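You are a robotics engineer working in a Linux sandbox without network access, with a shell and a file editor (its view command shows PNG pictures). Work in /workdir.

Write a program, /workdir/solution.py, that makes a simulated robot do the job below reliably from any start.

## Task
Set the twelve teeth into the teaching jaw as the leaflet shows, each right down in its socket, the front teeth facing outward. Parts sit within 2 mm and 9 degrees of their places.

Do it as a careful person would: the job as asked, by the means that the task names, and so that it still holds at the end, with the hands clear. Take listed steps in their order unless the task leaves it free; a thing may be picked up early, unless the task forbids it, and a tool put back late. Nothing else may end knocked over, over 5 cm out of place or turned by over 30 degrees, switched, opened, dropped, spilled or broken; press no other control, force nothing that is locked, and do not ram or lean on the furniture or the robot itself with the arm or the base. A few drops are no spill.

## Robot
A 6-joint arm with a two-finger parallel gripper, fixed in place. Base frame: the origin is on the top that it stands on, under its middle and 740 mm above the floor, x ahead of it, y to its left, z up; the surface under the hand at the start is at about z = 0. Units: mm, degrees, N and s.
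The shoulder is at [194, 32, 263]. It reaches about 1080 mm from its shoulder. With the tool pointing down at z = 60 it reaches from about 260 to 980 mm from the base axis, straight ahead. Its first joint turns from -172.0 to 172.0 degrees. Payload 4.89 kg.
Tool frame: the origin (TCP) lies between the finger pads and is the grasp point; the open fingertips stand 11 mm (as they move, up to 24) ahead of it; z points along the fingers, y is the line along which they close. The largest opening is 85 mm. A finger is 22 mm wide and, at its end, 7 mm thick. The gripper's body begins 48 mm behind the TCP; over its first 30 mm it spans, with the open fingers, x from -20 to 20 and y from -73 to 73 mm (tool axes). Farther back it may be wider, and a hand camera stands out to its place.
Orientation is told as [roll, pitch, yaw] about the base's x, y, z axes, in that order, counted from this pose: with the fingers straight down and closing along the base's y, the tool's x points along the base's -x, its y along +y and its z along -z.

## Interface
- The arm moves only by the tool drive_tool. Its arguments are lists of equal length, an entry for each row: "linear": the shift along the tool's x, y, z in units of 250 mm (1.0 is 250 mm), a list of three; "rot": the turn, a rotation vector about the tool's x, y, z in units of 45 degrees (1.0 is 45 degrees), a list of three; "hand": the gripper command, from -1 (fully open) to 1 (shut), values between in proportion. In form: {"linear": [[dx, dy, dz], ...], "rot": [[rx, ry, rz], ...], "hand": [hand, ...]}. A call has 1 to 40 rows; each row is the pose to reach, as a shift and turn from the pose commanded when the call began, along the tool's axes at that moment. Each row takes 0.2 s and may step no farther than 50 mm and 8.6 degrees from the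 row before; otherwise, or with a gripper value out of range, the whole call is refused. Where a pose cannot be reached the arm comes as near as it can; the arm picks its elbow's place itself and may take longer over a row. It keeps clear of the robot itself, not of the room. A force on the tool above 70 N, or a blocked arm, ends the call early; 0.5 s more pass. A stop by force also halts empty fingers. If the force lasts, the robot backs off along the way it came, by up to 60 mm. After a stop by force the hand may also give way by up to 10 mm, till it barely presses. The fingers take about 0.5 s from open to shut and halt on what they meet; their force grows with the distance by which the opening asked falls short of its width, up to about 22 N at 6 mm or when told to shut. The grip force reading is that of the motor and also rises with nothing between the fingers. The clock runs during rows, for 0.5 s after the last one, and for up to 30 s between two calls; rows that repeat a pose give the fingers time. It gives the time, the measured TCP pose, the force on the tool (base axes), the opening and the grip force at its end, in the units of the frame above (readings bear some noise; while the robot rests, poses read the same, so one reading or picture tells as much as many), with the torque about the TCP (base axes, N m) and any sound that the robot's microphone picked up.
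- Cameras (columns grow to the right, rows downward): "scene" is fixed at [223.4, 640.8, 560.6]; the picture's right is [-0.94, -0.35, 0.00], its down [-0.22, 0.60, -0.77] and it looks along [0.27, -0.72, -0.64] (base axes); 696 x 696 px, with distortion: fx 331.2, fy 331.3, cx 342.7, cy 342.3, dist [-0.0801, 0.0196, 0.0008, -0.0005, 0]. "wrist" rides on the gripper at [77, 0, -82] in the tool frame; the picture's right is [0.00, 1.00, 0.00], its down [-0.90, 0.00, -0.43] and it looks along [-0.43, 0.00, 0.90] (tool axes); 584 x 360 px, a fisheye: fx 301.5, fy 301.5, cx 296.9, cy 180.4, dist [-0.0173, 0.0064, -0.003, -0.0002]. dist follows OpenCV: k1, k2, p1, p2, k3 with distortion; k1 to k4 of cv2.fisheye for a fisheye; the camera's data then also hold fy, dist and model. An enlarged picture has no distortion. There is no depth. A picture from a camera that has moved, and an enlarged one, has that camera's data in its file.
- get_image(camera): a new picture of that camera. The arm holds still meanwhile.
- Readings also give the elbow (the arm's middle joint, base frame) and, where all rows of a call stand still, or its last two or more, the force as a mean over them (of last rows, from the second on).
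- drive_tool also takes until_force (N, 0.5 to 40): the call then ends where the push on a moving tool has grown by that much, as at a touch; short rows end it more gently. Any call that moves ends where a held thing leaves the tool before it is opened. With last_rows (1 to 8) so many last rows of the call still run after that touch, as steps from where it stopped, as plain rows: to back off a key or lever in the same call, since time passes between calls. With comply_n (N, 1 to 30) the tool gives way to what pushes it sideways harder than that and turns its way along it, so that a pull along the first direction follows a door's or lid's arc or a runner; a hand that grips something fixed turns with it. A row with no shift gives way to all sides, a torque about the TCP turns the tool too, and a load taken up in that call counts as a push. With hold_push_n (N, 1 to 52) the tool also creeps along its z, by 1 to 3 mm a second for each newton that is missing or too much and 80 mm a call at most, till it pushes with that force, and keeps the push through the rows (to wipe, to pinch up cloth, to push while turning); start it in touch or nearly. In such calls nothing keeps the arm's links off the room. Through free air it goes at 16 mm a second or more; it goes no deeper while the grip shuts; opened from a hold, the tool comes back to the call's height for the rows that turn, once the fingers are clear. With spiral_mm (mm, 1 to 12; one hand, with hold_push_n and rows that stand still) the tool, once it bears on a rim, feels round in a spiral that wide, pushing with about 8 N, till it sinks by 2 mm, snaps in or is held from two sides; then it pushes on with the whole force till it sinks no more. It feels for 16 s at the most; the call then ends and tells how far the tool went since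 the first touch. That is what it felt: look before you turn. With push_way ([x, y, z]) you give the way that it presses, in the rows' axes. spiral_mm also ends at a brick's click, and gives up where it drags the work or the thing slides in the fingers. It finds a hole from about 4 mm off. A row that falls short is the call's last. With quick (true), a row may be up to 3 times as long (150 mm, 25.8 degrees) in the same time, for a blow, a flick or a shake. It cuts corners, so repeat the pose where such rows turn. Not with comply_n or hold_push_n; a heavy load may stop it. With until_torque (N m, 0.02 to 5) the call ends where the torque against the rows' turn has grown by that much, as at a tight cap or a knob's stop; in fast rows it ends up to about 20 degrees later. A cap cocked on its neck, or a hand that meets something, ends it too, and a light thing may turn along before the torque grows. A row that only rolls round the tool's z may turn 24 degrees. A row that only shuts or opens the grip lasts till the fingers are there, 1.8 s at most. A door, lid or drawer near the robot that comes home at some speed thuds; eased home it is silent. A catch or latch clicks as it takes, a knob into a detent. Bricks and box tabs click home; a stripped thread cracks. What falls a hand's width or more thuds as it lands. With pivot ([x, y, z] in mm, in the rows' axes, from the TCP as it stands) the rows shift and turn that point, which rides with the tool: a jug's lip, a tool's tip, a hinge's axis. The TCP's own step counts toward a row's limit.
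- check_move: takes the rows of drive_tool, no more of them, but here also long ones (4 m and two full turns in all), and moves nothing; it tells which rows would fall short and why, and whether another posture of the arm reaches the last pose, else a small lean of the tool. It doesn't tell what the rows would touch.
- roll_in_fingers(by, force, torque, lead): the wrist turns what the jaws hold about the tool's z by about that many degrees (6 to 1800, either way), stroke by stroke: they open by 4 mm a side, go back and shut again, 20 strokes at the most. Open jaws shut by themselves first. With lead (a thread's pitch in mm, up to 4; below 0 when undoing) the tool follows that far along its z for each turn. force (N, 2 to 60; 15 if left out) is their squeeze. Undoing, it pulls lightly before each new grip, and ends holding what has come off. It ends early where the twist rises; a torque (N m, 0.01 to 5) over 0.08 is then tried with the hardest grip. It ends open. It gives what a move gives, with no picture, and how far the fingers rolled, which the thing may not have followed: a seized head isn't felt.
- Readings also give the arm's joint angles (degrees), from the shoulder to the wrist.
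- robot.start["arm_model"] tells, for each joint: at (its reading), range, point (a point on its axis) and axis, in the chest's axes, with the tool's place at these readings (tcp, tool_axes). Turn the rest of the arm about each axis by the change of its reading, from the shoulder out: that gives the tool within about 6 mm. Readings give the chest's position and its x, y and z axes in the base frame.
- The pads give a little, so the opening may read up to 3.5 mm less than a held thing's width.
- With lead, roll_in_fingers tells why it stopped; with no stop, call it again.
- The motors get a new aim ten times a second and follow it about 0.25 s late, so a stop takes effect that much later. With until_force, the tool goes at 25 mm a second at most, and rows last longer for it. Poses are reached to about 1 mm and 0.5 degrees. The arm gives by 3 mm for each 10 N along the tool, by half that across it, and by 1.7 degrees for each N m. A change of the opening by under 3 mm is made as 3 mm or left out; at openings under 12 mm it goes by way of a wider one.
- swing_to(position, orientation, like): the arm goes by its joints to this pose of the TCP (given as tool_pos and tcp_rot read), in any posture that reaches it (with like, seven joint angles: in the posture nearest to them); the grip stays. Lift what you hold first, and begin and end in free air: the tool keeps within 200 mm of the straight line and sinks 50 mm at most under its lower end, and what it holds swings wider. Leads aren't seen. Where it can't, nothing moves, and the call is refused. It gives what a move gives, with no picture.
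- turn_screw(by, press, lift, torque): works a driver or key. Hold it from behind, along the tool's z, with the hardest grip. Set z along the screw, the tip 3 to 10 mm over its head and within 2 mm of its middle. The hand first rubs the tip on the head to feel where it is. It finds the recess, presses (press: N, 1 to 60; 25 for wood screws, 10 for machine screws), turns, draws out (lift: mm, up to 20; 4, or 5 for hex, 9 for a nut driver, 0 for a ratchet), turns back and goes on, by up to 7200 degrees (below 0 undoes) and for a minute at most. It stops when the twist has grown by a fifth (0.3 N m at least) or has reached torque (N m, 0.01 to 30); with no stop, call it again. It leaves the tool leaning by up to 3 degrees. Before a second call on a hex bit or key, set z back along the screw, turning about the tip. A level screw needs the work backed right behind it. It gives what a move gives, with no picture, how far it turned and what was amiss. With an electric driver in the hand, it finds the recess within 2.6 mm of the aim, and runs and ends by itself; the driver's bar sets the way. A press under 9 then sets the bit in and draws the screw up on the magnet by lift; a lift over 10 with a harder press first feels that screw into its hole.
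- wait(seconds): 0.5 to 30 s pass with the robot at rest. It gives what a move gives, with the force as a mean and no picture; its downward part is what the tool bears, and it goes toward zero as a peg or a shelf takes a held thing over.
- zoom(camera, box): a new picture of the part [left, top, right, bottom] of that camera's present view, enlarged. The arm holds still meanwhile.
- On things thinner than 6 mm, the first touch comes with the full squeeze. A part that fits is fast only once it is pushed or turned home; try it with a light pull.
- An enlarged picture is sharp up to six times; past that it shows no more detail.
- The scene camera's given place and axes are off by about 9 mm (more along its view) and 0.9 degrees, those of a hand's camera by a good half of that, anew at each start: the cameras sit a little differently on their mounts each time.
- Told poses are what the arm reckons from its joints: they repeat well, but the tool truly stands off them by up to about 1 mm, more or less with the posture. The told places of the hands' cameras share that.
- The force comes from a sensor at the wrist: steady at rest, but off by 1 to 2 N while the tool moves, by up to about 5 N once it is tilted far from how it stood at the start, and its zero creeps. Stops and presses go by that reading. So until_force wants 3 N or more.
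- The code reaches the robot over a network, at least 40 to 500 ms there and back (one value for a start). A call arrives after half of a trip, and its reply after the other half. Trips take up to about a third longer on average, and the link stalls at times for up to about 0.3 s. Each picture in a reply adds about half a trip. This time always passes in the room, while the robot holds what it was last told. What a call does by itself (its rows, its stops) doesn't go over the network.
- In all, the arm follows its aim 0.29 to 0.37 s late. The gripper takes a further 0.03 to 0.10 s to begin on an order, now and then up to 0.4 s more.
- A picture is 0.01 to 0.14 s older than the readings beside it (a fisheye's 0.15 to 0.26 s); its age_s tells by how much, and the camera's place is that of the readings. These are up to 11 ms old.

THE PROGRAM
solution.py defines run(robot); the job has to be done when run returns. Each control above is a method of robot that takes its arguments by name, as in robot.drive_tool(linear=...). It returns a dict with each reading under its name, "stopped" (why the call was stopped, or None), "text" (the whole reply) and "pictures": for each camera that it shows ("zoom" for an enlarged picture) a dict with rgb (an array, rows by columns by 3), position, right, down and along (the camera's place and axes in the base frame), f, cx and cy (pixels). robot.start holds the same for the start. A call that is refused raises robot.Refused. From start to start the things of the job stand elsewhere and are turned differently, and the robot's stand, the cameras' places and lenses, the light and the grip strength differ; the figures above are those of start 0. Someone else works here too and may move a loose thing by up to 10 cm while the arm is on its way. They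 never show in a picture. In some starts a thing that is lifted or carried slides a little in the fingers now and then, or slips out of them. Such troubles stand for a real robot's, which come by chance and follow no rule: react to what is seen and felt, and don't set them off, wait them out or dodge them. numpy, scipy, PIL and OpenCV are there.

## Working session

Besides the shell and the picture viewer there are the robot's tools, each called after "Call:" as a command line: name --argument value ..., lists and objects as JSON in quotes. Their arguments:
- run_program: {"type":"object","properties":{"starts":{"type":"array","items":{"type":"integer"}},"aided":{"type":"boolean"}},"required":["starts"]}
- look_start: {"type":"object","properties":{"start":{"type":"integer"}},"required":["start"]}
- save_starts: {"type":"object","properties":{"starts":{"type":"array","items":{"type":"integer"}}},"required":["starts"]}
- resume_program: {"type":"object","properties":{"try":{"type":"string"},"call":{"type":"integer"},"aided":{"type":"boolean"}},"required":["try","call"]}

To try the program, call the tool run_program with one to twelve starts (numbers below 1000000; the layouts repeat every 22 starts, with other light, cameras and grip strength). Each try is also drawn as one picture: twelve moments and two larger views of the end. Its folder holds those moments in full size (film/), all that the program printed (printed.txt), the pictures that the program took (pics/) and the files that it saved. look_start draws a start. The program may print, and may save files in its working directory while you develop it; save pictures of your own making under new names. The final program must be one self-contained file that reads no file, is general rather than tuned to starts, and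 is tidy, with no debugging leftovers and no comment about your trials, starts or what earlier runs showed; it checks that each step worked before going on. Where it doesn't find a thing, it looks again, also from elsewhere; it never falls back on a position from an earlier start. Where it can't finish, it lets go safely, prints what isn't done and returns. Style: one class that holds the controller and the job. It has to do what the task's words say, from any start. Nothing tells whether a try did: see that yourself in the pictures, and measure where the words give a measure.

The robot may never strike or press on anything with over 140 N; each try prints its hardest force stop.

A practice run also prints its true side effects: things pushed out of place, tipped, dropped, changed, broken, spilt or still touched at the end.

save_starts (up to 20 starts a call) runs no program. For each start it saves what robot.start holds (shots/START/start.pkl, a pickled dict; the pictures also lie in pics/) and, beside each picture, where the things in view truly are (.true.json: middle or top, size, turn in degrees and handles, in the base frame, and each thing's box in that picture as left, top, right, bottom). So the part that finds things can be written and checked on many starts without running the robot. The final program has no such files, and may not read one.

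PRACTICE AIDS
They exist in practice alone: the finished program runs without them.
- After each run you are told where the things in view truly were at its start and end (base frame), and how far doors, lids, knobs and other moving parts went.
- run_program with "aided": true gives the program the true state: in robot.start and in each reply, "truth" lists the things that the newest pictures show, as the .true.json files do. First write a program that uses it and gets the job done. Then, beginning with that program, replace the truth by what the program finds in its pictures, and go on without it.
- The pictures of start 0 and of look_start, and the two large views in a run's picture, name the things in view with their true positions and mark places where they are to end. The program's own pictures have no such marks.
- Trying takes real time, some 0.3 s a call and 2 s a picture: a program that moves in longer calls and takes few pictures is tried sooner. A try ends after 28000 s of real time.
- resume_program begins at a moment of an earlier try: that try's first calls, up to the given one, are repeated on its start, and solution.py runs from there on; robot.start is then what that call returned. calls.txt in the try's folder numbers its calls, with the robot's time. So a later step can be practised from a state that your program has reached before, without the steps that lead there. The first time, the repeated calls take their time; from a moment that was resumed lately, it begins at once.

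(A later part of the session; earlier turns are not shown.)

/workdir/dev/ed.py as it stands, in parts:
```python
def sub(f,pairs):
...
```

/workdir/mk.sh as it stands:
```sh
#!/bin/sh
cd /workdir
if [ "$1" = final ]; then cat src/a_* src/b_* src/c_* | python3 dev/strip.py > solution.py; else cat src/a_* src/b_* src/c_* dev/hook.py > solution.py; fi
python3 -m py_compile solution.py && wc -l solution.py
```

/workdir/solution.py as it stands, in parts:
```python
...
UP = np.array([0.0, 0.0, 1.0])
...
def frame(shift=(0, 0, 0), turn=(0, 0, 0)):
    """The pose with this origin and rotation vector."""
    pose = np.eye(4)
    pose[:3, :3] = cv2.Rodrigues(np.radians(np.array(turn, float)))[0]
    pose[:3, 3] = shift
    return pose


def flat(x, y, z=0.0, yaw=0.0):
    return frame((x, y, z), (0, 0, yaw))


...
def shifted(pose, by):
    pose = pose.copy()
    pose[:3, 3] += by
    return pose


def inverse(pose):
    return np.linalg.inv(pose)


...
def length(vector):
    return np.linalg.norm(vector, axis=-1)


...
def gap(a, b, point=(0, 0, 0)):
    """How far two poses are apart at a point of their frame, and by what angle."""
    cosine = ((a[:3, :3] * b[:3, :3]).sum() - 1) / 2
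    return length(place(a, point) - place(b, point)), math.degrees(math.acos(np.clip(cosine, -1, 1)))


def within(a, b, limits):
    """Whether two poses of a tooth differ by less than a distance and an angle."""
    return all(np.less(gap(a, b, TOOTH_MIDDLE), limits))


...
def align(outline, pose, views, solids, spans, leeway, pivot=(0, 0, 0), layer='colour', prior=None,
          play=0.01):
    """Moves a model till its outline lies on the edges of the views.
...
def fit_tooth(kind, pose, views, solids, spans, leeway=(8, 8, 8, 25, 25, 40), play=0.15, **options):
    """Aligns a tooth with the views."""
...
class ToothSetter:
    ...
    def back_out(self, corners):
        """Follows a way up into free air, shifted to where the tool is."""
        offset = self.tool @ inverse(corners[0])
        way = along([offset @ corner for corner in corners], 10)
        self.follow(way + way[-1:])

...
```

```bash
cd /workdir && sed -n 1,460p src/c_job.py
```

```text
class ToothSetter:
    """The controller and the job. A step that doesn't work raises RuntimeError."""

    def __init__(self, robot):
        self.robot = robot
        self.reading = robot.start
        self.tool = read_pose(robot.start)
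        self.opening = FULL_OPENING
        self.lens = robot.start['pictures']['wrist']
        self.mount = inverse(self.tool) @ camera_pose(self.lens)
        self.mount_error = np.eye(4)
        self.white = np.ones(3)
        self.board = self.jaw = self.leaflet = self.table = None
        self.stand = stand_shape()
        self.furniture, self.tall, self.card = self.stand, self.stand[:1], []
        self.jaw_solids = []
        self.safe_height = LEAFLET_SECTION[1][1] + 40
        self.teeth = []
        self.held = None
        self.failed_grips, self.nudges = [], []

    # What is known of the room

    def set_room(self, board, leaflet, table):
        self.board, self.leaflet, self.table = board, leaflet, table
        self.card = moved([leaflet_shape()], leaflet, -1)
        self.tall = self.stand[:1] + moved(wall_shape(), table) + self.card
        self.furniture = self.stand + moved(board_shape().solids, board) + moved(wall_shape(), table, -45) + self.card

    def set_jaw(self, pose):
        self.jaw, self.jaw_solids = pose, moved(jaw_shape().solids, pose)
        for tooth in self.teeth:
            if tooth.socket:
                self.set_tooth(tooth, pose @ tooth.in_jaw)

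    def set_tooth(self, tooth, pose):
        """Notes a tooth's pose and, if it is the right way round in a socket of its kind, its home there."""
        tooth.pose, tooth.in_jaw = pose, inverse(self.jaw) @ pose
        tooth.socket, tooth.home = next((
            (socket, home) for socket in jaw_shape().sockets if socket.kind == tooth.kind
            for home in either_way(tooth.kind, self.jaw @ socket.pose) if within(pose, home, IN_SOCKET)), (None, None))
        tooth.solids = moved(tooth_shape(tooth.kind).solids, pose, SOCKET_PLAY if tooth.socket else 0)

    def solids(self, without=None):
        teeth = [tooth for tooth in self.teeth if tooth is not without]
        return [body for tooth in teeth for body in tooth.solids] + self.jaw_solids + self.furniture

    def hand_balls(self, tool):
        """The hand as it is now, and what it holds, at a pose of the tool."""
        balls = hand_shape(round(self.reading['opening'])).balls
        if self.held:
            balls = np.vstack([balls, carried(self.held.in_tool, tooth_shape(self.held.kind).balls)])
        return carried(tool, balls)

    def arm_slack(self, tool):
        """Positive if the arm can take this pose, well clear of the furniture and of itself."""
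        joints = joints_for(tool)
        if joints is None:
            return -math.inf
        upper_arm, forearm, wrist = arm_balls(joints)
        hand = carried(tool, hand_outline())
        return min(joint_slack(joints), ball_gap(np.vstack([hand, wrist]), upper_arm) - 9, ball_gap(hand, forearm) - 7,
                   clearance(upper_arm, self.tall) - 5,
                   clearance(np.vstack([forearm, wrist]), self.furniture + self.jaw_solids) - 15)

    def air_slack(self, tool):
        """Positive if the hand, too, is in free air at this pose."""
        balls = self.hand_balls(tool)
        return min(lowest(balls) - self.safe_height, clearance(balls, self.furniture) - 10, self.arm_slack(tool))

    # Moving

    def drive(self, poses, opening=None, **options):
        """Moves through the poses. Gives the reason if the robot stopped on the way."""
        if opening is not None:
            self.opening = min(opening, FULL_OPENING)
        hand = 1 - 2 * self.opening / FULL_OPENING
        for first in range(0, len(poses), 20):
            part = between(self.tool, poses[first], 45) + poses[first + 1:first + 20]
            self.reading = self.robot.drive_tool(**rows_for(self.tool, part), hand=[hand] * len(part), **options)
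            self.tool = read_pose(self.reading)
            if self.reading['stopped']:
                return self.reading['stopped']
        return None

    def route(self, goal):
        """A way through free air to the goal, as low and direct as it can be, or None."""
        least = min(0, self.air_slack(self.tool) - 0.5, self.air_slack(goal) - 0.5)

        def free(pose):
            return self.air_slack(pose) > least

        for height, straight in itertools.product((0, 140, 180, 250, 340), (True, False)):
            up, over = (shifted(pose, max(0, height - pose[2, 3]) * UP) for pose in (self.tool, goal))
            across = swing(up, over, straight)
            way = across and between(self.tool, up, 30) + across + between(over, goal, 30)
            if way and all(map(free, way[3::6] + way)):
                break
        else:
            way = detour(self.tool, goal, free)
        return way and way + [goal, goal]

    def follow(self, way):
        stop = self.drive(way)
        if stop:
            raise RuntimeError(f'the arm stopped on its way: {stop}')

    def travel(self, goal):
        way = self.route(goal)
        if way is None:
            raise RuntimeError('there is no free way for the arm')
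        self.follow(way)

    # Seeing

    def zoom(self, camera, box):
        picture = self.robot.zoom(camera=camera, box=[int(edge) for edge in box])['pictures']['zoom']
        told = camera_pose(picture)
        view = Record(told=told, camera=told, f=picture['f'], centre=np.array([picture['cx'], picture['cy']]),
                      colour=cv2.GaussianBlur(np.float32(picture['rgb']) / 255, (0, 0), 0.8), hand=[])
        add_layers(view, self.white)
        return view

    def picture(self, target, half):
        """An enlarged picture from the hand camera that shows `half` mm on each side of the target."""
        local = place(inverse(self.tool @ self.mount @ self.mount_error), target)
        f, size = self.lens['f'], np.array(self.lens['rgb'].shape[1::-1])
        middle = unit(local[:2]) * f * math.radians(angle(local, UP)) + (self.lens['cx'], self.lens['cy'])
        reach = np.clip(f * math.atan(half / length(local)), size[0] / 12, size[1] / 2)
        middle = np.clip(middle, reach, size - reach)
        view = self.zoom('wrist', [*(middle - reach), *(middle + reach)])
        view.camera = view.told @ self.mount_error
        view.hand = moved(hand_shape(round(self.reading['opening'])).solids, self.tool)
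        return view

    def outlooks(self, target, distance, lean, earlier, solids):
        """Tool poses for picturing the target, best first: from a clear side, and unlike the earlier views."""
        solids = [body for body in solids if length(body.centre - target) < body.radius + distance]
        glaring = [body for body in solids if body.pale]
        marks = target + np.vstack([np.eye(3), -np.eye(3)]) * (12, 12, 6)
        now, options = joints_for(self.tool), []
        for slope, azimuth in itertools.product((0, 15, 30, 42, 55) if lean else (0, 15), range(0, 360, 20)):
            camera = flat(*target, azimuth) @ frame(turn=(0, -slope, 0)) @ LOOKING_DOWN @ frame((0, 0, -distance))
            eye, ray = camera[:3, 3], camera[:3, 2]
            cost = (abs(slope - lean) * (1 if lean else 5) + 120 * hidden(eye, marks, solids).mean() +
                    30 * hidden(eye, marks + 70 * ray, glaring).mean() +
                    sum(max(0, 70 - angle(ray, view.camera[:3, 2])) ** 2 / 50 for view in earlier))
            for roll in (0, 60, -60, 120, -120) if slope else (0,):
                rolled = camera @ flat(0, 0, 0, roll)
                tool = rolled @ inverse(self.mount @ self.mount_error)
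                joints = joints_for(tool)
                if joint_slack(joints) > SLACK:
                    effort = 0 if now is None else abs(joints - now).max()
                    sameness = sum(180 - angle(rolled[:3, 1], view.camera[:3, 1]) for view in earlier)
                    options.append((cost + 0.1 * (abs(roll) + sameness) + 0.04 * effort, tool))
        return [tool for _, tool in sorted(options, key=lambda option: option[0])]

    def look(self, target, half, distance, lean, earlier=(), without=None):
        """Pictures the target from about this distance, with the line of sight leaning about as asked."""
        for farther in (1, 1.3, 0.8, 1.7):
            tools = self.outlooks(target, distance * farther, lean, earlier, self.solids(without))
            for tool in itertools.islice((tool for tool in tools if self.air_slack(tool) > SLACK), 12):
                way = self.route(tool)
                if way:
                    self.follow(way)
                    if distance > 300 and not self.held and self.opening < FULL_OPENING:
                        self.set_opening(FULL_OPENING)
                    return self.picture(target, half)
        raise RuntimeError('the hand camera cannot be brought into place')

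    def survey(self, spots, lean=0, half=195, distance=400):
        """Views of those spots that the hand camera can be brought over."""
        views = []
        for spot in spots:
            view = self.attempt(self.look, spot, half, distance, lean, views[-1:] if lean else ())
            if view:
                views.append(view)
        return views

    # Finding the board, the leaflet and the jaw

    def glances(self):
        """Wide views that need no travel: the scene camera's, and the hand camera's as the hand turns."""
        height, width = self.robot.start['pictures']['scene']['rgb'].shape[:2]
        yield [self.zoom('scene', (0, 0, width, height))]
        views = []
        for turn in (0, 90, 90, -270):
            goal = self.tool @ flat(0, 0, 0, turn)
            way = swing(self.tool, goal)
            if way and min(map(self.arm_slack, way)) > 0:
                self.follow(way + [goal])
                for side in (-1, 1):
                    views.append(self.picture(place(self.tool, (-100, side * 150, 300)), 500))
        yield views

    def wide_views(self):
        first = self.look(self.board[:3, 3], 360, 540, 0)
        return [first, self.look(self.board[:3, 3], 360, 540, 0, [first])]

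    def find_things(self):
        """Finds board, leaflet and jaw, and calibrates the hand camera. Gives views of the work area."""
        self.follow(between(self.tool, shifted(self.tool, (self.safe_height + 70 - self.tool[2, 3]) * UP), 30))
        for views in self.glances():
            board, score = match_board(views, flat(450, 0), (600, 800), 8, range(0, 180, 4))
            if score < 0.2 or not self.place_board(views, board):
                continue
            for _ in range(3):
                wide = self.wide_views()
                if self.place_board(wide, self.board) and self.calibrate_from(wide):
                    return self.refine_room(wide)
        raise RuntimeError('the board with the jaw was not found')

    def place_board(self, views, rough):
        """The board's two ends look the same: the leaflet beside it tells which way round it lies."""
        board, _ = match_board(views, rough, 48, 3, range(-5, 6))
        board, leaflet, score = max(((way, *match_leaflet(views, way @ flat(0, 210), (240, 90), range(-15, 16)))
                                     for way in (board, board @ flat(0, 0, 0, 180))), key=lambda match: match[2])
        if score > 0.2:
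            self.set_room(board, leaflet, board)
        return score > 0.2

    def calibrate_from(self, wide):
        """Calibrates on the jaw that the wide views show, then places the board anew by them."""
        jaw, score = match_jaw(wide, shifted(self.board, GUM_HEIGHT * UP), 330, 3, range(0, 360, 5))
        self.set_jaw(jaw)
        self.safe_height = TRAVEL_HEIGHT + 10
        if score < 0.15 or not self.calibrate():
            return False
        for view in wide:
            view.camera = view.told @ self.mount_error
            add_layers(view, self.white)
        level = self.jaw[2, 3] - GUM_HEIGHT
        self.safe_height = level + TRAVEL_HEIGHT
        return self.place_board(wide, shifted(self.board, (level - self.board[2, 3]) * UP))

    def jaw_outline(self, view, pose):
        """The rims of the empty sockets and the outlines of the teeth that stand in the jaw."""
        seated = [tooth for tooth in self.teeth if tooth.socket]
        parts = [rim_outline(socket.rim, view, pose) for socket in jaw_shape().sockets
                 if not any(tooth.socket is socket for tooth in seated)]
        for tooth in seated:
            points, normals, roles = tooth_outline(tooth.kind, view, pose @ tooth.in_jaw, 4)
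            crown = roles != ROOT
            parts.append((place(tooth.in_jaw, points[crown]), normals[crown], roles[crown]))
        return tuple(np.concatenate(column) for column in zip(*parts))

    def calibrate(self):
        views, poses = [], []
        for distance, lean in ((270, 15), (200, 30), (270, 42), (200, 42), (330, 30), (270, 42), (210, 15)):
            view = self.look(place(self.jaw, JAW_MIDDLE), 105, distance, lean, views[-3:])
            pose, _ = match_jaw([view], self.jaw, 30, 1, np.arange(-8, 8.1, 1))
            fit = align(self.jaw_outline, pose, [view], [], (4, 3, 2, 1.4, 1), (10, 10, 15, 1.5, 1.5, 3))
            if fit.score > 0.45:
                views.append(view)
                poses.append(fit.pose)
        if len(views) < 5:
            return False
        for _ in range(3):
            error, jaw, miss = solve_mount(views, poses, np.eye(4), self.jaw)
            for view in views:
                view.camera = view.told @ error
            solids = moved(jaw_shape().solids[-3:], jaw)
            poses = [align(self.jaw_outline, jaw, [view], solids, (2, 1.4, 1), (2, 2, 3, 0.5, 0.5, 1)).pose
                     for view in views]
        if miss > 0.6:
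            return False
        self.mount_error = error
        self.set_jaw(jaw)
        tops = np.array([place(jaw @ pose, (x, y, 40)) for pose in jaw_shape().molars
                         for x in (-6, 0, 6) for y in (-6, 0, 6)])
        self.white = np.median(np.vstack([
            sample(view.colour, project(view, tops)[0][None])[0][
                in_picture(view, project(view, tops)[0]) & ~hidden(view.camera[:3, 3], tops, view.hand)]
            for view in views]), axis=0)
        return True

    def fit_rim(self, rims, pose, views, solids, spans, layer):
        """The pose on the table top at which these edges fit the views, or the given one if they don't."""
        fit = align(partial(rim_outline, rims), pose, views, solids, spans, (spans[0], spans[0], 0.001, 0.001, 0.001, 2),
                    layer=layer, play=0.3)
        self.note('rim', fit.score, fit.count, (inverse(pose) @ fit.pose)[:3, 3], yaw_of(inverse(pose) @ fit.pose))
        return fit.pose if fit.score > 0.25 else pose

    def refine_room(self, wide):
        """Places leaflet, table and walls by their edges, and the board by its holes. Gives the closer views."""
        solids = self.stand + self.jaw_solids
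        leaflet = self.fit_rim(leaflet_rim(), self.leaflet, wide, solids, (30, 18, 10, 6, 4), 'tooth')
        self.set_room(self.board, leaflet, self.table)
        corners = self.survey(self.spots((-450, 450), (-180, 160)), half=360, distance=540)
        table = self.fit_rim(rim(rectangle(*TABLE), 0, 12), self.table, wide + corners, self.stand + self.card,
                             (90, 60, 35, 20, 12), 'tooth')
        self.set_room(self.board, leaflet, table)
        views = self.survey(self.spots(*WORK_AREA))
        self.set_room(self.fit_rim(board_shape().rims, self.board, views, solids, (5, 3, 2, 1.4), 'colour'),
                      self.fit_rim(leaflet_rim(), leaflet, views, solids, (6, 4, 3), 'tooth'), table)
        return views

    def check_room(self):
        """Looks whether board, leaflet or jaw have been moved, and if so places them anew."""
        wide = self.wide_views()
        board, board_score = match_board(wide, self.board, 120, 3, range(-30, 31))
        leaflet, leaflet_score = match_leaflet(wide, self.leaflet, 110, range(-30, 31))
        if not self.check_jaw(self.look(place(self.jaw, JAW_MIDDLE), 105, 270, 15)):
            self.find_jaw()
        if min(board_score, leaflet_score) > 0.2 and not (within(board, self.board, (7, 1.5)) and
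                                                          within(leaflet, self.leaflet, (20, 2.5))):
            self.set_room(board, leaflet, self.table)
            self.search(self.refine_room(wide))

    # Finding the teeth

    def known_patches(self):
        """The solids that could be taken for a tooth that isn't known yet."""
        return [body for body in self.solids() if body.pale] + self.stand

    def clues(self, views):
        """Places on the table where the views show something like an unknown tooth, clearest first."""
        found = []
        for view, (layer, least) in itertools.product(views, (('tooth', 3.5), ('root', 2.5))):
            level = self.board[2, 3] + 25
            known = self.known_patches() if layer == 'tooth' else [
                body for tooth in self.teeth for body in tooth.solids] + self.card
            depth = thickness(view, layer, known, on_level(view, view.centre, level))
            count, labels, stats, _ = cv2.connectedComponentsWithStats(np.uint8(depth > least))
            for label in range(1, count):
                patch = np.where(labels == label, depth, 0)
                _, deepest, _, pixel = cv2.minMaxLoc(patch)
                point = on_level(view, np.array(pixel), level)
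                if deepest < 24 and (abs(place(inverse(self.table), point)[:2]) + 45 < TABLE).all():
                    found.append((min(deepest, 8) - 0.01 * length(point[:2] - view.camera[:2, 3]), point))
        return [point for _, point in sorted(found, key=lambda clue: -clue[0])]

    def inspect(self, point):
        """Looks closely at a place and adds the tooth that is there. Gives it, or None."""
        levels = self.board[2, 3] + np.arange(6, 76, 2)
        known, solids, views, fit = self.known_patches(), self.solids(), [], None
        for lean in (15, 42, 42, 55, 30):
            views.append(self.look(point, 55, 200, lean, views))
            crown, depth = thickest(views, 'tooth', known, point, 24, levels if views[1:] else point[2:])
            root, root_depth = thickest(views, 'root', [], point, 40, levels)
            if depth < 2.5 and root_depth < 2:
                return None
            if depth >= 2.5:
                point = crown
            if len(views) < 3:
                continue
            guesses = [(crown, UP)]
            if root_depth > 1 and length(crown - root) > 3 and angle(crown - root, UP) > 20:
                guesses.append((crown, unit(crown - root)))
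            fit = identify(views, solids, guesses)
            if fit.score < 0.5 and root_depth > 2:
                axes = [UP] + [flat(0, 0, 0, yaw)[:3, 0] for yaw in range(0, 360, 30)]
                fit = max(fit, identify(views, solids, [(root + 20 * axis, axis) for axis in axes], 'colour'),
                          key=lambda fit: fit.score)
            if fit.score > 0.55 and fit.lead > 0.06:
                break
        if fit.score < 0.5:
            return None
        core = rod(*place(fit.pose, [(0, 0, 8), (0, 0, 36)]), 2)
        for other in [other for other in self.teeth if clearance(core, other.solids) < 0]:
            if fit_tooth(other.kind, other.pose, views, self.solids(other), (2, 1), [0.2] * 6).score > 0.5:
                return None
            self.forget(other)
        tooth = Record(kind=fit.kind, straightened=0)
        self.note('found', fit.kind, fit.score, fit.lead, len(views), pose=fit.pose)
        self.set_tooth(tooth, fit.pose)
        self.teeth.append(tooth)
        return tooth

    def follow_clues(self, views):
        tried = []
        while len(self.teeth) < len(jaw_shape().sockets) and len(tried) < 30:
            fresh = [point for point in self.clues(views) if all(length(point - old) > 15 for old in tried)]
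            if not fresh:
                return
            tried.append(fresh[0])
            self.attempt(self.inspect, fresh[0])

    def search(self, views):
        """Forgets teeth that have gone from the views, and adds new ones."""
        for tooth in [tooth for tooth in self.teeth if not tooth.socket]:
            crown = place(tooth.pose, [(0, 0, 30)])
            signs = [sample(view.tooth, project(view, crown)[0][None])[0, 0] for view in views
                     if in_picture(view, project(view, crown)[0], 15)[0]
                     and not hidden(view.camera[:3, 3], crown, self.solids(tooth) + view.hand)[0]]
            if signs and max(signs) < 0.2:
                self.forget(tooth)
        self.follow_clues(views)

    def spots(self, xs, ys):
        """Points of the table, given in the board's frame, that are well within reach."""
        points = [place(self.board, (x, y, 15)) for row, y in enumerate(ys) for x in xs[::(-1) ** row]]
        return [point for point in points if 130 < length((point - SHOULDER)[:2]) < 1050]

    def find_teeth(self, near=None):
        """Searches ever more widely until all teeth are known."""
        rounds = [([] if near is None else [near], 0), (self.spots(*WORK_AREA), 0),
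                  ([self.jaw[:3, 3]] * 2, 30), (self.spots((-470, -160, 160, 470), (-240, 0, 240)), 25)]
        for spots, lean in rounds:
            if spots and len(self.teeth) < len(jaw_shape().sockets):
                self.search(self.survey(spots, lean))

    def forget(self, tooth):
        self.teeth = [other for other in self.teeth if other is not tooth]

    # Planning

    def way_up(self, tool, balls, solids, load=None):
        """The corners of a clear way from a low pose up into free air, and the room that it leaves.

        A load first goes straight up, as far as a socket is deep.
        """
        room = clearance(carried(tool, balls), solids, AMPLE_ROOM)
        if room >= LEAST_ROOM:
            room = min(room, (self.arm_slack(tool) + SLACK) / 2)
        if room < LEAST_ROOM:
            return None
        lifted = shifted(tool, (0 if load is None else SOCKET_DEPTH + 3) * UP)
        everything = balls if load is None else np.vstack([balls, load])
        best = None
        for back in (0, 45, 100):
            out = lifted @ frame((0, 0, -back))
            rise = max(0, self.safe_height + SLACK - lowest(carried(out, everything)))
            tops = (shifted(out, (rise + more) * UP) for more in (0, 25, 60))
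            top = next((top for top in tops if clearance(carried(top, everything), self.furniture) > 14), None)
            if top is None or self.arm_slack(top) < SLACK:
                continue
            swept = ([carried(pose, balls) for pose in between(tool, lifted, 6)] +
                     [carried(pose, everything) for pose in along([lifted, out, top], 7)])
            left = clearance(np.vstack(swept), solids, room)
            if left >= LEAST_ROOM and (best is None or left > best.room):
                best = Record(corners=[tool, lifted, out, top], room=left)
            if left > room - 0.3:
                break
        return best

    def passage(self, kind, pose, grip, width, solids, margins):
        """The ways by which the open hand, and the hand with the tooth, come to and leave a tooth's pose."""
        tool, shape = pose @ grip, tooth_shape(kind)
        solids = [body for body in solids if length(body.centre - tool[:3, 3]) < body.radius + 300]
        loaded = self.way_up(tool, hand_shape(round(width)).balls, solids, carried(inverse(grip), shape.balls))
        if loaded is None:
            return None
        options = []
        for extra, margin in enumerate(margins):
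            empty = self.way_up(tool, hand_shape(round(width + margin)).balls, solids + moved(shape.solids, pose, 1))
            if empty:
                room = min(empty.room, loaded.room)
                options.append(Record(empty=empty.corners, loaded=loaded.corners, opening=width + margin,
                                      cost=5 * (AMPLE_ROOM - room) + 90 * max(0, TIGHT_ROOM - room) + 2 * extra))
                if empty.room >= loaded.room:
                    break
        return min(options, key=lambda option: option.cost, default=None)

    def socket_seats(self, kind):
        """The seats that come next for this kind. The middle incisors go first, to leave the fingers room."""
        empty = [socket for socket in self.empty_sockets() if socket.kind == kind]
        return [seat_at(pose, SOCKET_DEPTH, socket=socket)
                for socket in empty if socket.rank == empty[0].rank
                for pose in either_way(kind, self.jaw @ socket.pose)]
```

```bash
cd /workdir && sed -n 461,907p src/c_job.py; cat dev/strip.py
```

```text
    def hole_seats(self, kind, without=None):
        poses = [self.board @ hole.pose for hole in board_shape().holes if hole.kind == kind]
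        others = [body for body in self.solids(without) if body.pale]
        return [seat_at(pose @ flat(0, 0, 0, turn), HOLDER[2] - BOARD[2], STAGE_COST + 10 + short, short)
                for pose in poses for turn in (0, 180) for short in (0, 5)
                if clearance(rod(place(pose, (0, 0, 20)), place(pose, (0, 0, 50)), 16), others) > 3]

    def open_spots(self):
        """Free points of the table, best first."""
        solids = [body for body in self.solids() if body.corners[:, 2].max() > self.board[2, 3] + 5]
        points = [place(self.board, (x, y, 0)) for x in range(-500, 501, 50) for y in range(-260, 261, 40)]
        return sorted(points, key=lambda point: 0.15 * abs(length((point - SHOULDER)[:2]) - 520) +
                      0.1 * length(point - self.jaw[:3, 3]) -
                      clearance(np.vstack([balls_at(point + z * UP, 0.6 * z) for z in (0, 220, 450)]), solids, 130))

    def table_seats(self, kind):
        spot = self.open_spots()[0]
        return [seat_at(flat(*spot, yaw) @ pose, 0, STAGE_COST + cost, 1)
                for pose, cost in resting_poses(kind) for yaw in range(0, 360, 30)]

    def plan(self, tooth, seats, stages=None, limit=math.inf):
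        """The best grip for taking a tooth to one of the seats, with the ways there, or None.

        With stages, only seats count from which so many more moves lead to a socket.
        """
        kind, options, solids = tooth.kind, grips(tooth.kind), self.solids(tooth)
        tools = tooth.pose @ options.poses
        tilt = tilt_of(tools)
        effort = options.costs + 0.25 * tilt + 15 * sum(resemble(tools, tool) for tool in self.failed_grips)
        above = place(tooth.pose, options.tips)[..., 2].min(1) - self.board[2, 3]
        usable = np.flatnonzero((tilt < STEEPEST) & (above > LEAST_ROOM))
        pairs = []
        for number, seat in enumerate(seats):
            seat_tilt = tilt_of(seat.pose @ options.poses[usable])
            above = place(seat.pose, options.tips[usable])[..., 2].min(1) - place(
                seat.pose, tooth_shape(kind).points)[:, 2].min() - seat.depth
            costs = effort[usable] + seat.cost + (0.6 if seat.socket else 0.25) * seat_tilt
            fine = (seat_tilt < STEEPEST) & (above > LEAST_ROOM)
            pairs += zip(costs[fine], usable[fine], itertools.repeat(number))
        take = lru_cache(None)(lambda index: self.passage(
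            kind, tooth.pose, options.poses[index], options.widths[index], solids, (13, 8, 5)))
        onward = lru_cache(None)(lambda number: self.cost_from(kind, seats[number], stages))
        best = None
        for cost, index, number in sorted(pairs):
            if cost > limit - 2:
                break
            grip, width, seat = options.poses[index], options.widths[index], seats[number]
            if joint_slack(joints_for(seat.pose @ grip)) < 2 * SLACK or not take(index):
                continue
            cost += take(index).cost
            leave = cost < limit - 2 and self.passage(kind, seat.pose, grip, width, solids, (6,))
            if leave and cost + leave.cost < limit:
                cost += leave.cost + onward(number) - seat.cost
                if cost < limit:
                    best, limit = Record(tooth=tooth, width=width, take=take(index), seat=seat, cost=cost), cost
        return best

    def cost_from(self, kind, seat, stages):
        if seat.socket or stages is None:
            return seat.cost
        plan = self.plan_stage(Record(kind=kind, pose=shifted(seat.pose, -seat.short * UP)), stages)
        return STAGE_COST + plan.cost if plan else math.inf

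    def plan_stage(self, tooth, stages):
        """The first of at most so many moves that bring a tooth to its socket."""
        seats = self.socket_seats(tooth.kind) + (self.hole_seats(tooth.kind, tooth) if stages > 1 else [])
        plan = self.plan(tooth, seats, stages - 1)
        if stages > 2 and (plan is None or plan.cost > 100):
            limit = plan.cost - STAGE_COST if plan else math.inf
            return self.plan(tooth, self.table_seats(tooth.kind), stages - 1, limit) or plan
        return plan

    def next_move(self, kind):
        """The easiest move that brings a tooth of this kind on, or else takes a neighbour out of its way."""
        wanted = sorted(self.loose_teeth(kind),
                        key=lambda tooth: sum(gap(tool, tooth.pose)[0] < 60 for tool in self.failed_grips))
        for tooth in wanted:
            plan = self.plan_stage(tooth, 3)
            if plan:
                return plan
        for tooth, other in itertools.product(wanted, self.loose_teeth(*TEETH)):
            if other is not tooth and gap(tooth.pose, other.pose, TOOTH_MIDDLE)[0] < 70:
                plan = (self.plan(other, [seat for seat in self.hole_seats(other.kind)
                                          if gap(seat.pose, tooth.pose)[0] > 100]) or
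                        self.plan(other, self.table_seats(other.kind)))
                if plan:
                    return plan
        return None

    def plan_nudge(self, tooth):
        """Ways for the shut fingers to push a tooth towards open ground, or None."""
        solids, hand = self.solids(tooth), hand_shape(0).balls
        body, middle = carried(tooth.pose, tooth_shape(tooth.kind).balls), place(tooth.pose, TOOTH_MIDDLE)
        around = [other for other in solids if other.corners[:, 2].max() > lowest(body) + 3]

        def openness(way):
            return (sum(clearance(body + (*(step * way), 0), around, 40) / step for step in (3, 10, 20, 35)) -
                    0.02 * abs(length((middle + 35 * way - SHOULDER)[:2]) - 550) -
                    3 * sum(way @ old > 0.8 for start, old in self.nudges if length(start - middle) < 8))

        ways = sorted((flat(0, 0, 0, yaw)[:3, 0] for yaw in range(0, 360, 20)), key=openness, reverse=True)
        aims = place(tooth.pose, [TOOTH_MIDDLE, (0, 0, 8), (0, 0, 42)])
        for way, aim, height in itertools.product(ways[:14], aims, lowest(body) + np.array([2.5, 7, 14])):
            met = body[(abs(np.cross(body[:, :3] - aim, way)[:, 2]) < 7) & (body[:, 2] > height + 4), :3]
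            if not len(met):
                continue
            rear = aim + way * ((met - aim) @ way).min()
            starts = [np.append((rear - behind * way)[:2], height + 6) for behind in (9, 13, 18)]
            starts = [start for start in starts if clearance(balls_at(start, 6), solids + tooth.solids) > TIGHT_ROOM]
            for start, lean in itertools.product(starts, leans()):
                tool = flat(*start) @ lean @ flat(0, 0, -fingertip(0))
                tool = shifted(tool, (height - lowest(carried(tool, hand))) * UP)
                down = self.way_up(tool, hand, solids + tooth.solids)
                pushed = shifted(tool, ((rear - start) @ way + 22) * way)
                up = down and down.room > TIGHT_ROOM and self.way_up(pushed, hand, solids)
                if up:
                    return Record(down=down.corners, up=up.corners, start=middle, way=way)
        return None

    # Handling

    def feel_along(self, corners, force=4):
        """Goes gently through the corners. False if something was in the way."""
        way = along([self.tool] + corners, 5)
        return not self.drive(way + way[-1:], until_force=force)

    def set_opening(self, opening):
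        self.drive([self.tool] * 3, opening)

    def back_out(self, corners):
        """Follows a way up into free air, shifted to where the tool is."""
        offset = self.tool @ inverse(corners[0])
        way = along([offset @ corner for corner in corners], 10)
        self.follow(way + way[-1:])

    def grip(self, plan):
        tooth, take = plan.tooth, plan.take
        self.travel(take.empty[-1])
        self.set_opening(take.opening)
        view = self.picture(place(tooth.pose, TOOTH_MIDDLE), 45)
        fit = fit_tooth(tooth.kind, tooth.pose, [view], self.solids(tooth), (2.5, 1.6, 1),
                        (0.5, 0.5, 0.5, 1, 1, 2), play=0.01)
        distance, turn = gap(fit.pose, tooth.pose, TOOTH_MIDDLE)
        self.note('hover', tooth.kind, fit.score, distance, turn, fit.count)
        if fit.score < 0.35 or distance > 2.5 or turn > 8:
            raise RuntimeError(f'a {tooth.kind} is not where it was')
        correction = fit.pose @ inverse(tooth.pose)
        way = [correction @ corner for corner in take.empty]
        self.feel_along(way[::-1])
        if gap(self.tool, way[0])[0] > 2.2:
            self.back_out([self.tool] + way[1:] if length(self.tool[:3, 3] - way[0][:3, 3]) < 30 else [self.tool, way[-1]])
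            raise RuntimeError(f'the fingers touched something on their way to a {tooth.kind}')
        self.set_opening(0)
        self.forget(tooth)
        self.note('grip', self.reading['opening'], plan.width, gap(self.tool, way[0]), self.reading['ft_force'])
        if abs(self.reading['opening'] + 0.5 - plan.width) > 5:
            self.set_opening(take.opening)
            self.back_out(way)
            raise RuntimeError(f'the fingers did not close on the {tooth.kind} as planned')
        self.held = Record(kind=tooth.kind, in_tool=inverse(self.tool) @ fit.pose)

    def nudge(self, plan):
        self.note('nudge', plan.down[0][:3, 3], plan.up[0][:3, 3], tilt_of(plan.down[0]))
        self.nudges.append((plan.start, plan.way))
        self.travel(plan.down[-1])
        self.set_opening(0)
        if self.feel_along(plan.down[::-1]):
            self.feel_along(plan.up[:1])
        self.back_out(plan.up)

    def still_held(self):
        return self.reading['opening'] > 4

    def measure_held(self, view):
        """Finds how the tooth sits in the fingers."""
        held, solids = self.held, self.solids()
        if not self.still_held():
            raise RuntimeError(f'the {held.kind} has slipped out of the fingers')
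        expected = self.tool @ held.in_tool
        fit = fit_tooth(held.kind, expected, [view], solids, (1.8, 1.3, 1), (0.15, 0.15, 0.15, 0.5, 0.5, 0.5), play=0.01)
        pads = self.tool @ frame((0, 0, 17))
        starts = [shifted(pads @ frame(turn=(0, swung, 0)) @ inverse(pads) @ expected @ flat(0, 0, 0, rolled), -slid * UP)
                  for swung in (0, -15, 15, -35, 35) for rolled in (0, -25, 25) for slid in (0, 4, 8)]
        slid = max((fit_tooth(held.kind, start, [view], solids, (4, 2.5, 1.6, 1), (0.4, 0.4, 0.8, 4, 4, 5), play=0.01)
                    for start in starts[:None if fit.score < 0.55 else 2]),
                   key=lambda fit: fit.score - 0.004 * sum(gap(fit.pose, expected, TOOTH_MIDDLE)))
        self.note('slid', slid.score, gap(slid.pose, expected, TOOTH_MIDDLE), expected=expected)
        if slid.score > fit.score + 0.12:
            fit = slid
        self.note('held', fit.score, fit.score, fit.count, place(inverse(expected) @ fit.pose, TOOTH_MIDDLE) - TOOTH_MIDDLE,
                  turn_of(inverse(expected) @ fit.pose), pose=fit.pose)
        if fit.score < 0.3:
            raise RuntimeError(f'the {held.kind} in the fingers cannot be made out')
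        held.in_tool = inverse(self.tool) @ fit.pose

    def held_solids(self):
        return moved(tooth_shape(self.held.kind).solids, self.tool @ self.held.in_tool) if self.held else []

    def check_jaw(self, *views):
        """Refines the jaw's pose by views. False if it is not where it was."""
        solids = self.jaw_solids[-3:] + self.held_solids() + [
            body for tooth in self.teeth for body in moved(tooth_shape(tooth.kind).solids, tooth.pose)]
        fit = align(self.jaw_outline, self.jaw, views, solids, (3, 2, 1.4, 1), (0.5, 0.5, 0.001, 0.001, 0.001, 0.3))
        self.note('jaw', fit.score, fit.count, (inverse(self.jaw) @ fit.pose)[:3, 3], yaw_of(inverse(self.jaw) @ fit.pose))
        if fit.score > 0.4:
            self.set_jaw(fit.pose)
        return fit.score > 0.4

    def find_jaw(self):
        """Finds the jaw again, wherever it has gone."""
        views = []
        for _ in range(3):
            views.append(self.look(self.jaw[:3, 3], 230, 420, 0, views))
            views[-1].hand += self.held_solids()
            jaw, score = match_jaw(views[-1:], self.jaw, 200, 2, range(0, 360, 4))
            if score > 0.2:
                self.set_jaw(jaw)
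                view = self.look(place(jaw, JAW_MIDDLE), 105, 270, 15)
                view.hand += self.held_solids()
                self.set_jaw(match_jaw([view], jaw, 16, 1, np.arange(-6, 6.1, 0.5))[0])
                if self.check_jaw(view) and self.check_jaw(view):
                    return
        raise RuntimeError('the jaw has gone')

    def check_hole(self, seat, view):
        """Refines the board's pose, and the seat with it, by the holes in a view."""
        rims, before = board_shape().rims, self.board
        solids = [body for body in self.solids() if body.pale] + self.held_solids()
        fit = align(partial(rim_outline, rims), before, [view], solids, (3, 2, 1.4, 1),
                    (1.5, 1.5, 0.001, 0.001, 0.001, 0.1))
        self.note('hole', fit.score, fit.count, place(inverse(seat.pose) @ fit.pose @ inverse(before) @ seat.pose, (0, 0, 0)))
        if fit.score < 0.3:
            raise RuntimeError('the holder is not where it was')
        seat.pose = fit.pose @ inverse(before) @ seat.pose

    def held_passage(self, seat):
        return self.passage(self.held.kind, seat.pose, inverse(self.held.in_tool), self.reading['opening'] + 0.5,
                            self.solids(), (6, 4))

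    def choose_seat(self, planned):
        """The planned seat if the grip still suits it, or else another."""
        kind = self.held.kind
        sockets = self.socket_seats(kind) if planned.socket else []
        seats = sorted(sockets, key=lambda seat: sum(gap(seat.pose, planned.pose))) or [planned]
        for group in (lambda: seats, lambda: self.hole_seats(kind), lambda: self.table_seats(kind)):
            for seat in group():
                if tilt_of(seat.pose @ inverse(self.held.in_tool)) < STEEPEST + 8:
                    passage = self.held_passage(seat)
                    if passage:
                        return seat, passage
        raise RuntimeError(f'the {kind} cannot be set anywhere with this grip')

    def bring_over(self, seat):
        """Carries the tooth over a seat and checks both there. Gives the seat and the ways to it."""
        for _ in range(5):
            seat, passage = self.choose_seat(seat)
            self.travel(passage.loaded[-1])
            view = self.picture(place(self.tool @ self.held.in_tool, (0, 0, 0)), 70)
            self.measure_held(view)
            if seat.socket:
                before = self.jaw
                if not self.check_jaw(view):
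                    self.find_jaw()
                seat.pose = self.jaw @ inverse(before) @ seat.pose
            elif seat.depth:
                self.check_hole(seat, view)
            now = self.held_passage(seat)
            if now and max(gap(now.loaded[-1], self.tool)) < 15:
                return seat, now
        raise RuntimeError('the tooth could not be brought over its place')

    def sink(self, seat):
        """Lowers the tooth into a seat, whose walls guide the root. Gives how far it stays above the floor."""
        goal = seat.pose @ inverse(self.held.in_tool)
        above = np.clip(self.tool[2, 3] - goal[2, 3], 1, seat.depth + 3)
        way = along([self.tool, shifted(goal, above * UP), shifted(goal, (-0.8 if seat.depth else -1.8) * UP)], 2)
        stop = self.drive(way + way[-1:], until_force=9 if seat.depth else 3.5)
        self.note('sink', (self.tool - goal)[:3, 3], stop and stop[:30], self.reading['ft_force'])
        return self.tool[2, 3] - goal[2, 3]

    def put(self, seat):
        """Lowers the held tooth into a seat, or as the grip allows into another. Gives the seat and the ways to it."""
        for _ in range(3):
            seat, passage = self.bring_over(seat)
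            top = passage.loaded[-1]
            if not self.feel_along(passage.loaded[:1:-1] + [shifted(passage.loaded[1], 5 * UP)]):
                self.follow(between(self.tool, top, 10))
                continue
            if seat.depth:
                self.measure_held(self.picture(place(self.tool @ self.held.in_tool, TOOTH_MIDDLE), 40))
            if self.sink(seat) < max(seat.depth - 7, 6) or not self.still_held():
                return seat, passage
            self.back_out(passage.loaded)
        raise RuntimeError(f'the {self.held.kind} does not go in')

    def check_tooth(self, tooth, views):
        """Notes where the views show a tooth."""
        fit = fit_tooth(tooth.kind, tooth.pose, views, self.solids(tooth), (4, 2.5, 1.6, 1), (1, 1, 1, 2, 2, 3))
        self.note('check', fit.score, fit.scores, place(inverse(tooth.home if tooth.socket else tooth.pose) @ fit.pose, TOOTH_MIDDLE) - TOOTH_MIDDLE,
                  turn_of(inverse(tooth.home if tooth.socket else tooth.pose) @ fit.pose), pose=fit.pose, kind=tooth.kind)
        if fit.score < 0.4:
            self.forget(tooth)
            raise RuntimeError(f'a {tooth.kind} is not where it was let go')
        self.set_tooth(tooth, fit.pose)

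    def let_go(self):
        """Gets the hand into free air and empty: what it holds is set down on a free part of the table."""
        rise = self.safe_height + 5 - lowest(self.hand_balls(self.tool))
        if rise > 0:
            self.drive(between(self.tool, shifted(self.tool, rise * UP), 10), until_force=15)
        if self.held and self.still_held():
            for spot, yaw in itertools.product(self.open_spots()[:4], range(0, 360, 45)):
                low = flat(*spot, yaw) @ LOOKING_DOWN @ frame((0, 0, -22))
                way = self.arm_slack(low) > SLACK and self.route(shifted(low, (self.safe_height + 50) * UP))
                if way:
                    self.follow(way)
                    self.feel_along([low], 3)
                    self.held = None
                    self.set_opening(FULL_OPENING)
                    self.follow(between(self.tool, way[-1], 15))
                    break
        else:
            self.held = None

    # The job

    def empty_sockets(self):
        return [socket for socket in jaw_shape().sockets if not any(tooth.socket is socket for tooth in self.teeth)]

    def loose_teeth(self, *kinds):
        return [tooth for tooth in self.teeth if not tooth.socket and tooth.kind in kinds]

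    def attempt(self, step, *arguments):
        """Gives a step's result, or None if it ran into trouble."""
        try:
            return step(*arguments)
        except (RuntimeError, ValueError, self.robot.Refused) as trouble:
            print(f'Trouble: {trouble}.')
            return None

    def move(self, plan):
        self.note('plan', plan.tooth.kind, plan.cost, 'socket' if plan.seat.socket else plan.seat.depth, plan.width,
                  plan.take.opening, tilt_of(plan.take.empty[0]), pose=plan.tooth.pose)
        tooth, seat, passage = plan.tooth, plan.seat, plan.take
        self.grip(plan)
        if within(tooth.pose, seat.pose, IN_SOCKET):
            self.sink(seat)
        else:
            self.back_out(passage.loaded)
            seat, passage = self.put(seat)
        self.held = None
        self.set_opening(passage.opening)
        self.back_out(passage.empty)
        middle = place(seat.pose, (0, 0, 32))
        views = [self.picture(middle, 60)]
        views.append(self.look(middle, 60, 200, 50, views))
        self.set_tooth(tooth, shifted(seat.pose, -seat.short * UP))
        self.teeth.append(tooth)
        if seat.socket:
            self.check_jaw(*views)
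        self.check_tooth(tooth, views)
        return True

    def carry_out(self, plan):
        """Makes a move; after trouble it frees the hand and finds the teeth again."""
        if not self.attempt(self.move, plan):
            below = np.append(self.tool[:2, 3], self.board[2, 3])
            self.failed_grips.append(plan.take.empty[0])
            self.forget(plan.tooth)
            self.let_go()
            self.check_room()
            self.find_teeth(below)

    def straighten(self):
        """Sets teeth right that lean or stand high in their sockets."""
        for tooth in [tooth for tooth in self.teeth if tooth.socket]:
            while (tooth.socket and tooth.straightened < 3 and any(tooth is other for other in self.teeth) and
                   not within(tooth.pose, tooth.home, WELL_SEATED)):
                tooth.straightened += 1
                plan = self.plan(tooth, [seat_at(tooth.home, SOCKET_DEPTH, socket=tooth.socket)])
                if plan:
                    self.carry_out(plan)

    def review(self):
        """Measures all teeth in the jaw anew, and straightens them where needed."""
        views = []
        for lean in (15, 42, 42, 42):
            views.append(self.look(place(self.jaw, JAW_MIDDLE), 105, 260, lean, views))
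        if not self.check_jaw(*views):
            self.find_jaw()
            return False
        for tooth in [tooth for tooth in self.teeth if tooth.socket]:
            self.attempt(self.check_tooth, tooth, views)
        self.straighten()
        self.find_teeth(self.jaw[:3, 3])
        return True

    def fill(self, kind):
        """Fills the sockets of one kind, trying again after troubles."""
        for _ in range(6 + 4 * sum(socket.kind == kind for socket in self.empty_sockets())):
            if not self.socket_seats(kind):
                return
            plan = self.next_move(kind)
            if plan:
                self.carry_out(plan)
                self.straighten()
            elif not self.loosen(kind):
                return

    def loosen(self, kind):
        """Shifts a tooth that cannot be gripped as it lies, or looks for a missing one. False if neither helps."""
        for tooth in self.loose_teeth(kind):
            plan = self.plan_nudge(tooth)
            if plan:
                self.attempt(self.nudge, plan)
                self.forget(tooth)
                self.let_go()
                self.find_teeth(tooth.pose[:3, 3])
                return True
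        self.teeth = [tooth for tooth in self.teeth if tooth.socket]
        self.find_teeth()
        return bool(self.next_move(kind) or any(map(self.plan_nudge, self.loose_teeth(kind))))

    def note(self, *words, **more):
        pass

    def set_teeth(self):
        self.search(self.find_things())
        self.find_teeth()
        for _ in range(3):
            for kind in TEETH:
                self.fill(kind)
            if self.review() and not self.empty_sockets():
                return

    def run(self):
        self.attempt(self.set_teeth)
        self.attempt(self.let_go)
        right = [tooth.socket for tooth in self.teeth if tooth.socket and within(tooth.pose, tooth.home, TOLERANCE)]
        missing = [socket.kind for socket in jaw_shape().sockets if not any(socket is other for other in right)]
        if missing:
            print(f'Not done, not right in their sockets: {", ".join(missing)}.')


def run(robot):
    ToothSetter(robot).run()
import ast,sys
s=sys.stdin.read(); L=s.split('\n'); drop=set()
for n in ast.walk(ast.parse(s)):
    if isinstance(n,ast.Expr) and isinstance(n.value,ast.Call) and ast.unparse(n.value.func)=='self.note': drop|=set(range(n.lineno-1,n.end_lineno))
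    if isinstance(n,ast.FunctionDef) and n.name=='note': drop|=set(range(n.lineno-1,n.end_lineno+1))
sys.stdout.write('\n'.join(l for i,l in enumerate(L) if i not in drop))
```

```bash
cd /workdir && cat dev/hook.py dev/sum.py dev/harness.py dev/ed.py; ls runs | tail; ls runs/027* | head -20
```

```text
# ---- dev hook (not part of the final program)
import pickle, time, traceback
np.set_printoptions(precision=1, suppress=True, linewidth=200)
class Proxy:
    def __init__(s, r):
        s.r = r; s.start = r.start; s.Refused = r.Refused; s.log = [('start', {}, r.start)]; s.truth = r.start.get('truth'); s.npic = 0
    def __getattr__(s, name):
        def call(**k):
            o = getattr(s.r, name)(**k)
            c = dict(o)
            if o.get('pictures'):
                c['pictures'] = {n: {a: b for a, b in p.items() if a != 'rgb'} for n, p in o['pictures'].items()}
            s.log.append((name, k, c))
            if o.get('truth') is not None: s.truth = o['truth']
            return o
        return call
def dump(job):
    return dict(board=job.board, jaw=job.jaw, leaflet=job.leaflet, table=job.table, white=job.white, error=job.mount_error, tool=job.tool,
                teeth=[{k: v for k, v in vars(t).items() if k not in ('solids', 'socket')} for t in job.teeth])
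def fmt(w):
    if isinstance(w, (float, np.floating)): return '%.2f' % w
    if isinstance(w, (tuple, list, np.ndarray)): return '(' + ' '.join(fmt(x) for x in w) + ')'
    return str(w)
def run(robot):
    p = Proxy(robot); job = ToothSetter(p); t0 = time.process_time(); notes = []; scenes = []
    def note(*w, **k):
        notes.append(dict(call=len(p.log) - 1, text=' '.join(fmt(x) for x in w), w=w, tool=job.tool, truth=p.truth, **k))
        if w[0] == 'plan': scenes.append(dump(job))
    job.note = note
    import builtins
    globals()['print'] = lambda *a: (notes.append(dict(call=len(p.log) - 1, text='PRINT ' + ' '.join(map(str, a)), w=('print',))), builtins.print(str(a[0])[:110]))
    try:
        job.run()
    except Exception:
        builtins.print(traceback.format_exc()[-700:]); notes.append(dict(call=len(p.log) - 1, text=traceback.format_exc(), w=('crash',)))
    finally:
        pickle.dump(dict(log=p.log, state=dump(job), notes=notes, scenes=scenes), open('log.pkl', 'wb'))
        open('notes.txt', 'w').write(''.join('%d %s\n' % (n['call'], n['text']) for n in notes))
        builtins.print('cpu %.0f' % (time.process_time() - t0), 'seated', sum(bool(t.socket) for t in job.teeth))
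exec(open('/workdir/dev/lib.py').read())
H={'molar':43,'premolar':45,'canine':53,'incisor':48}
for d in sorted(sum((glob.glob('/workdir/runs/'+a+'*' if '_' not in a else '/workdir/runs/'+a) for a in sys.argv[1:]),[])):
    D=pickle.load(open(d+'/log.pkl','rb')); S=D['state']; N=D['notes']
    print('==',d.split('/')[-1],'calls',len(D['log']),'found',sum(n['w'][0]=='found' for n in N),'plans',' '.join('%s%s%.0f'%(n['w'][1][0],{'socket':'',16:'H',11:'h',0:'T'}[n['w'][3]],n['w'][2]) for n in N if n['w'][0]=='plan'))
    for n in N:
        w=n['w']; k=w[0]
        bad=(k in('print','crash') or k=='found' and (w[2]<.58 or w[3]<.1) or k=='hover' and (w[2]<.55 or w[3]>1.2 or w[4]>4) or k=='grip' and (abs(w[1]-w[2])>1.2 or length(w[4])>8)
             or k=='held' and (w[2]<.55 or length(w[4])>2.5 or length(w[5])>8) or k=='rim' and w[1]<.55 or k=='nudge' or k=='jaw' and (w[1]<.55 or length(w[3])>1) or k=='hole' and (w[1]<.5 or length(w[3])>1.5) or k=='sink' and w[1][2]>2
             or k=='check' and (w[1]<.58 or length(w[3])>1.25 or length(w[4])>5.5))
        if bad: print('  ',n['call'],n['text'][:140] if k!='crash' else n['text'][-600:])
    if S['jaw'] is None: continue
    offs=[gap(t['pose'],t['home'],TOOTH_MIDDLE) for t in S['teeth'] if t.get('home') is not None]
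    txt='   own: %d seated, worst %.1f mm %.1f deg'%(len(offs),*np.max(offs+[(0,0)],0))
    T={}
    for n,k,o in D['log'][-12:]:
        for t in o.get('truth') or []: T[(t['name'],tuple(t['centre']))]=t
    if T:
        e=[]
        for s in jaw_shape().sockets:
            P=S['jaw']@s.pose; c=place(P,(0,0,H[s.kind]/2)); c[2]+=50-S['jaw'][2,3]
            t=min(T.values(),key=lambda t:length(t['centre']-c)); e.append((length(t['centre']-c),t['tilt'],abs((t['yaw']-yaw_of(P)+90)%(360 if TEETH[s.kind].keyed else 180)-90)))
        txt+='; truth worst %.1f mm tilt %d yaw %.0f'%tuple(np.max(e,0))+' jaw z %.1f'%S['jaw'][2,3]
    print(txt)
# usage: python3 dev/harness.py RUN SCENE 'code using j' ; builds a solution.py that starts from a stored state
import sys,pickle,subprocess
D=pickle.load(open('/workdir/runs/%s/log.pkl'%sys.argv[1],'rb')); S=D['state'] if sys.argv[2]=='end' else D['scenes'][int(sys.argv[2])]
subprocess.run(['/workdir/mk.sh'])
open('/workdir/solution.py','a').write('''
def _set(j):
    S=pickle.loads(%r)
    j.set_room(S['board'],S['leaflet'],S.get('table',S['board'])); j.set_jaw(S['jaw']); j.safe_height=S['board'][2,3]+TRAVEL_HEIGHT; j.white=S['white']; j.mount_error=S['error']
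    for t in S['teeth']:
        T=Record(kind=t['kind'],straightened=0); j.set_tooth(T,t['pose']); j.teeth.append(T)
    near=lambda x,y: min(j.teeth,key=lambda t:length(place(t.pose,TOOTH_MIDDLE)[:2]-(x,y)))
    exec(%r,dict(globals(),j=j,near=near))
ToothSetter.set_teeth=_set
'''%(pickle.dumps(S),sys.argv[3]))
def sub(f,pairs):
    f={'a':'/workdir/src/a_geometry.py','b':'/workdir/src/b_vision.py','c':'/workdir/src/c_job.py'}.get(f,f)
    s=open(f).read()
    for a,b in pairs:
        if isinstance(a,tuple):
            i=s.index(a[0]); j=s.index(a[1],i); s=s[:i]+b+s[j:]
        else:
            assert a in s,a
            s=s.replace(a,b)
    open(f,'w').write(s)
025_start58
026_start10
026_start45
026_start47
026_start9
027_start45
027_start47
027_start54
027_start62
027_start63
runs/027_start45:
calls.txt
film
film.png
log.pkl
notes.txt
pics
printed.txt
solution.py

runs/027_start47:
calls.txt
film
film.png
log.pkl
notes.txt
pics
printed.txt
solution.py
```

```bash
cd /workdir && python3 - <<'E'
exec(open('dev/ed.py').read())
sub('c',[
("""        fit = align(partial(rim_outline, rims), pose, views, solids, spans, (spans[0], spans[0], 0.001, 0.001, 0.001, 2),
                    layer=layer, play=0.3)
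""","""        fit = align(partial(rim_outline, rims), pose, views, solids, spans,
                    (spans[0], spans[0], 0.001, 0.001, 0.001, 2), layer=layer, play=0.3)
"""),
("""            self.back_out([self.tool] + way[1:] if length(self.tool[:3, 3] - way[0][:3, 3]) < 30 else [self.tool, way[-1]])
""","""            self.back_out([self.tool] + (way[1:] if gap(self.tool, way[0])[0] < 30 else way[-1:]))
"""),
("""        fit = fit_tooth(held.kind, expected, [view], solids, (1.8, 1.3, 1), (0.15, 0.15, 0.15, 0.5, 0.5, 0.5), play=0.01)
""","""        fit = fit_tooth(held.kind, expected, [view], solids, (1.8, 1.3, 1), [0.15] * 3 + [0.5] * 3, play=0.01)
"""),
("""        starts = [shifted(pads @ frame(turn=(0, swung, 0)) @ inverse(pads) @ expected @ flat(0, 0, 0, rolled), -slid * UP)
                  for swung in (0, -15, 15, -35, 35) for rolled in (0, -25, 25) for slid in (0, 4, 8)]
""","""        starts = [shifted(pads @ frame(turn=(0, swung, 0)) @ inverse(pads) @ expected @ flat(0, 0, 0, roll), -sag * UP)
                  for swung in (0, -15, 15, -35, 35) for roll in (0, -25, 25) for sag in (0, 4, 8)]
"""),
("within(leaflet, self.leaflet, (20, 2.5))","within(leaflet, self.leaflet, (35, 2.5))"),
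])
E
./mk.sh final; awk 'length>120{print FNR": "length}' solution.py; python3 -m pyflakes solution.py 2>&1 | head; ./mk.sh
```

```text
1762 solution.py
python3.13: No module named pyflakes
1821 solution.py
```

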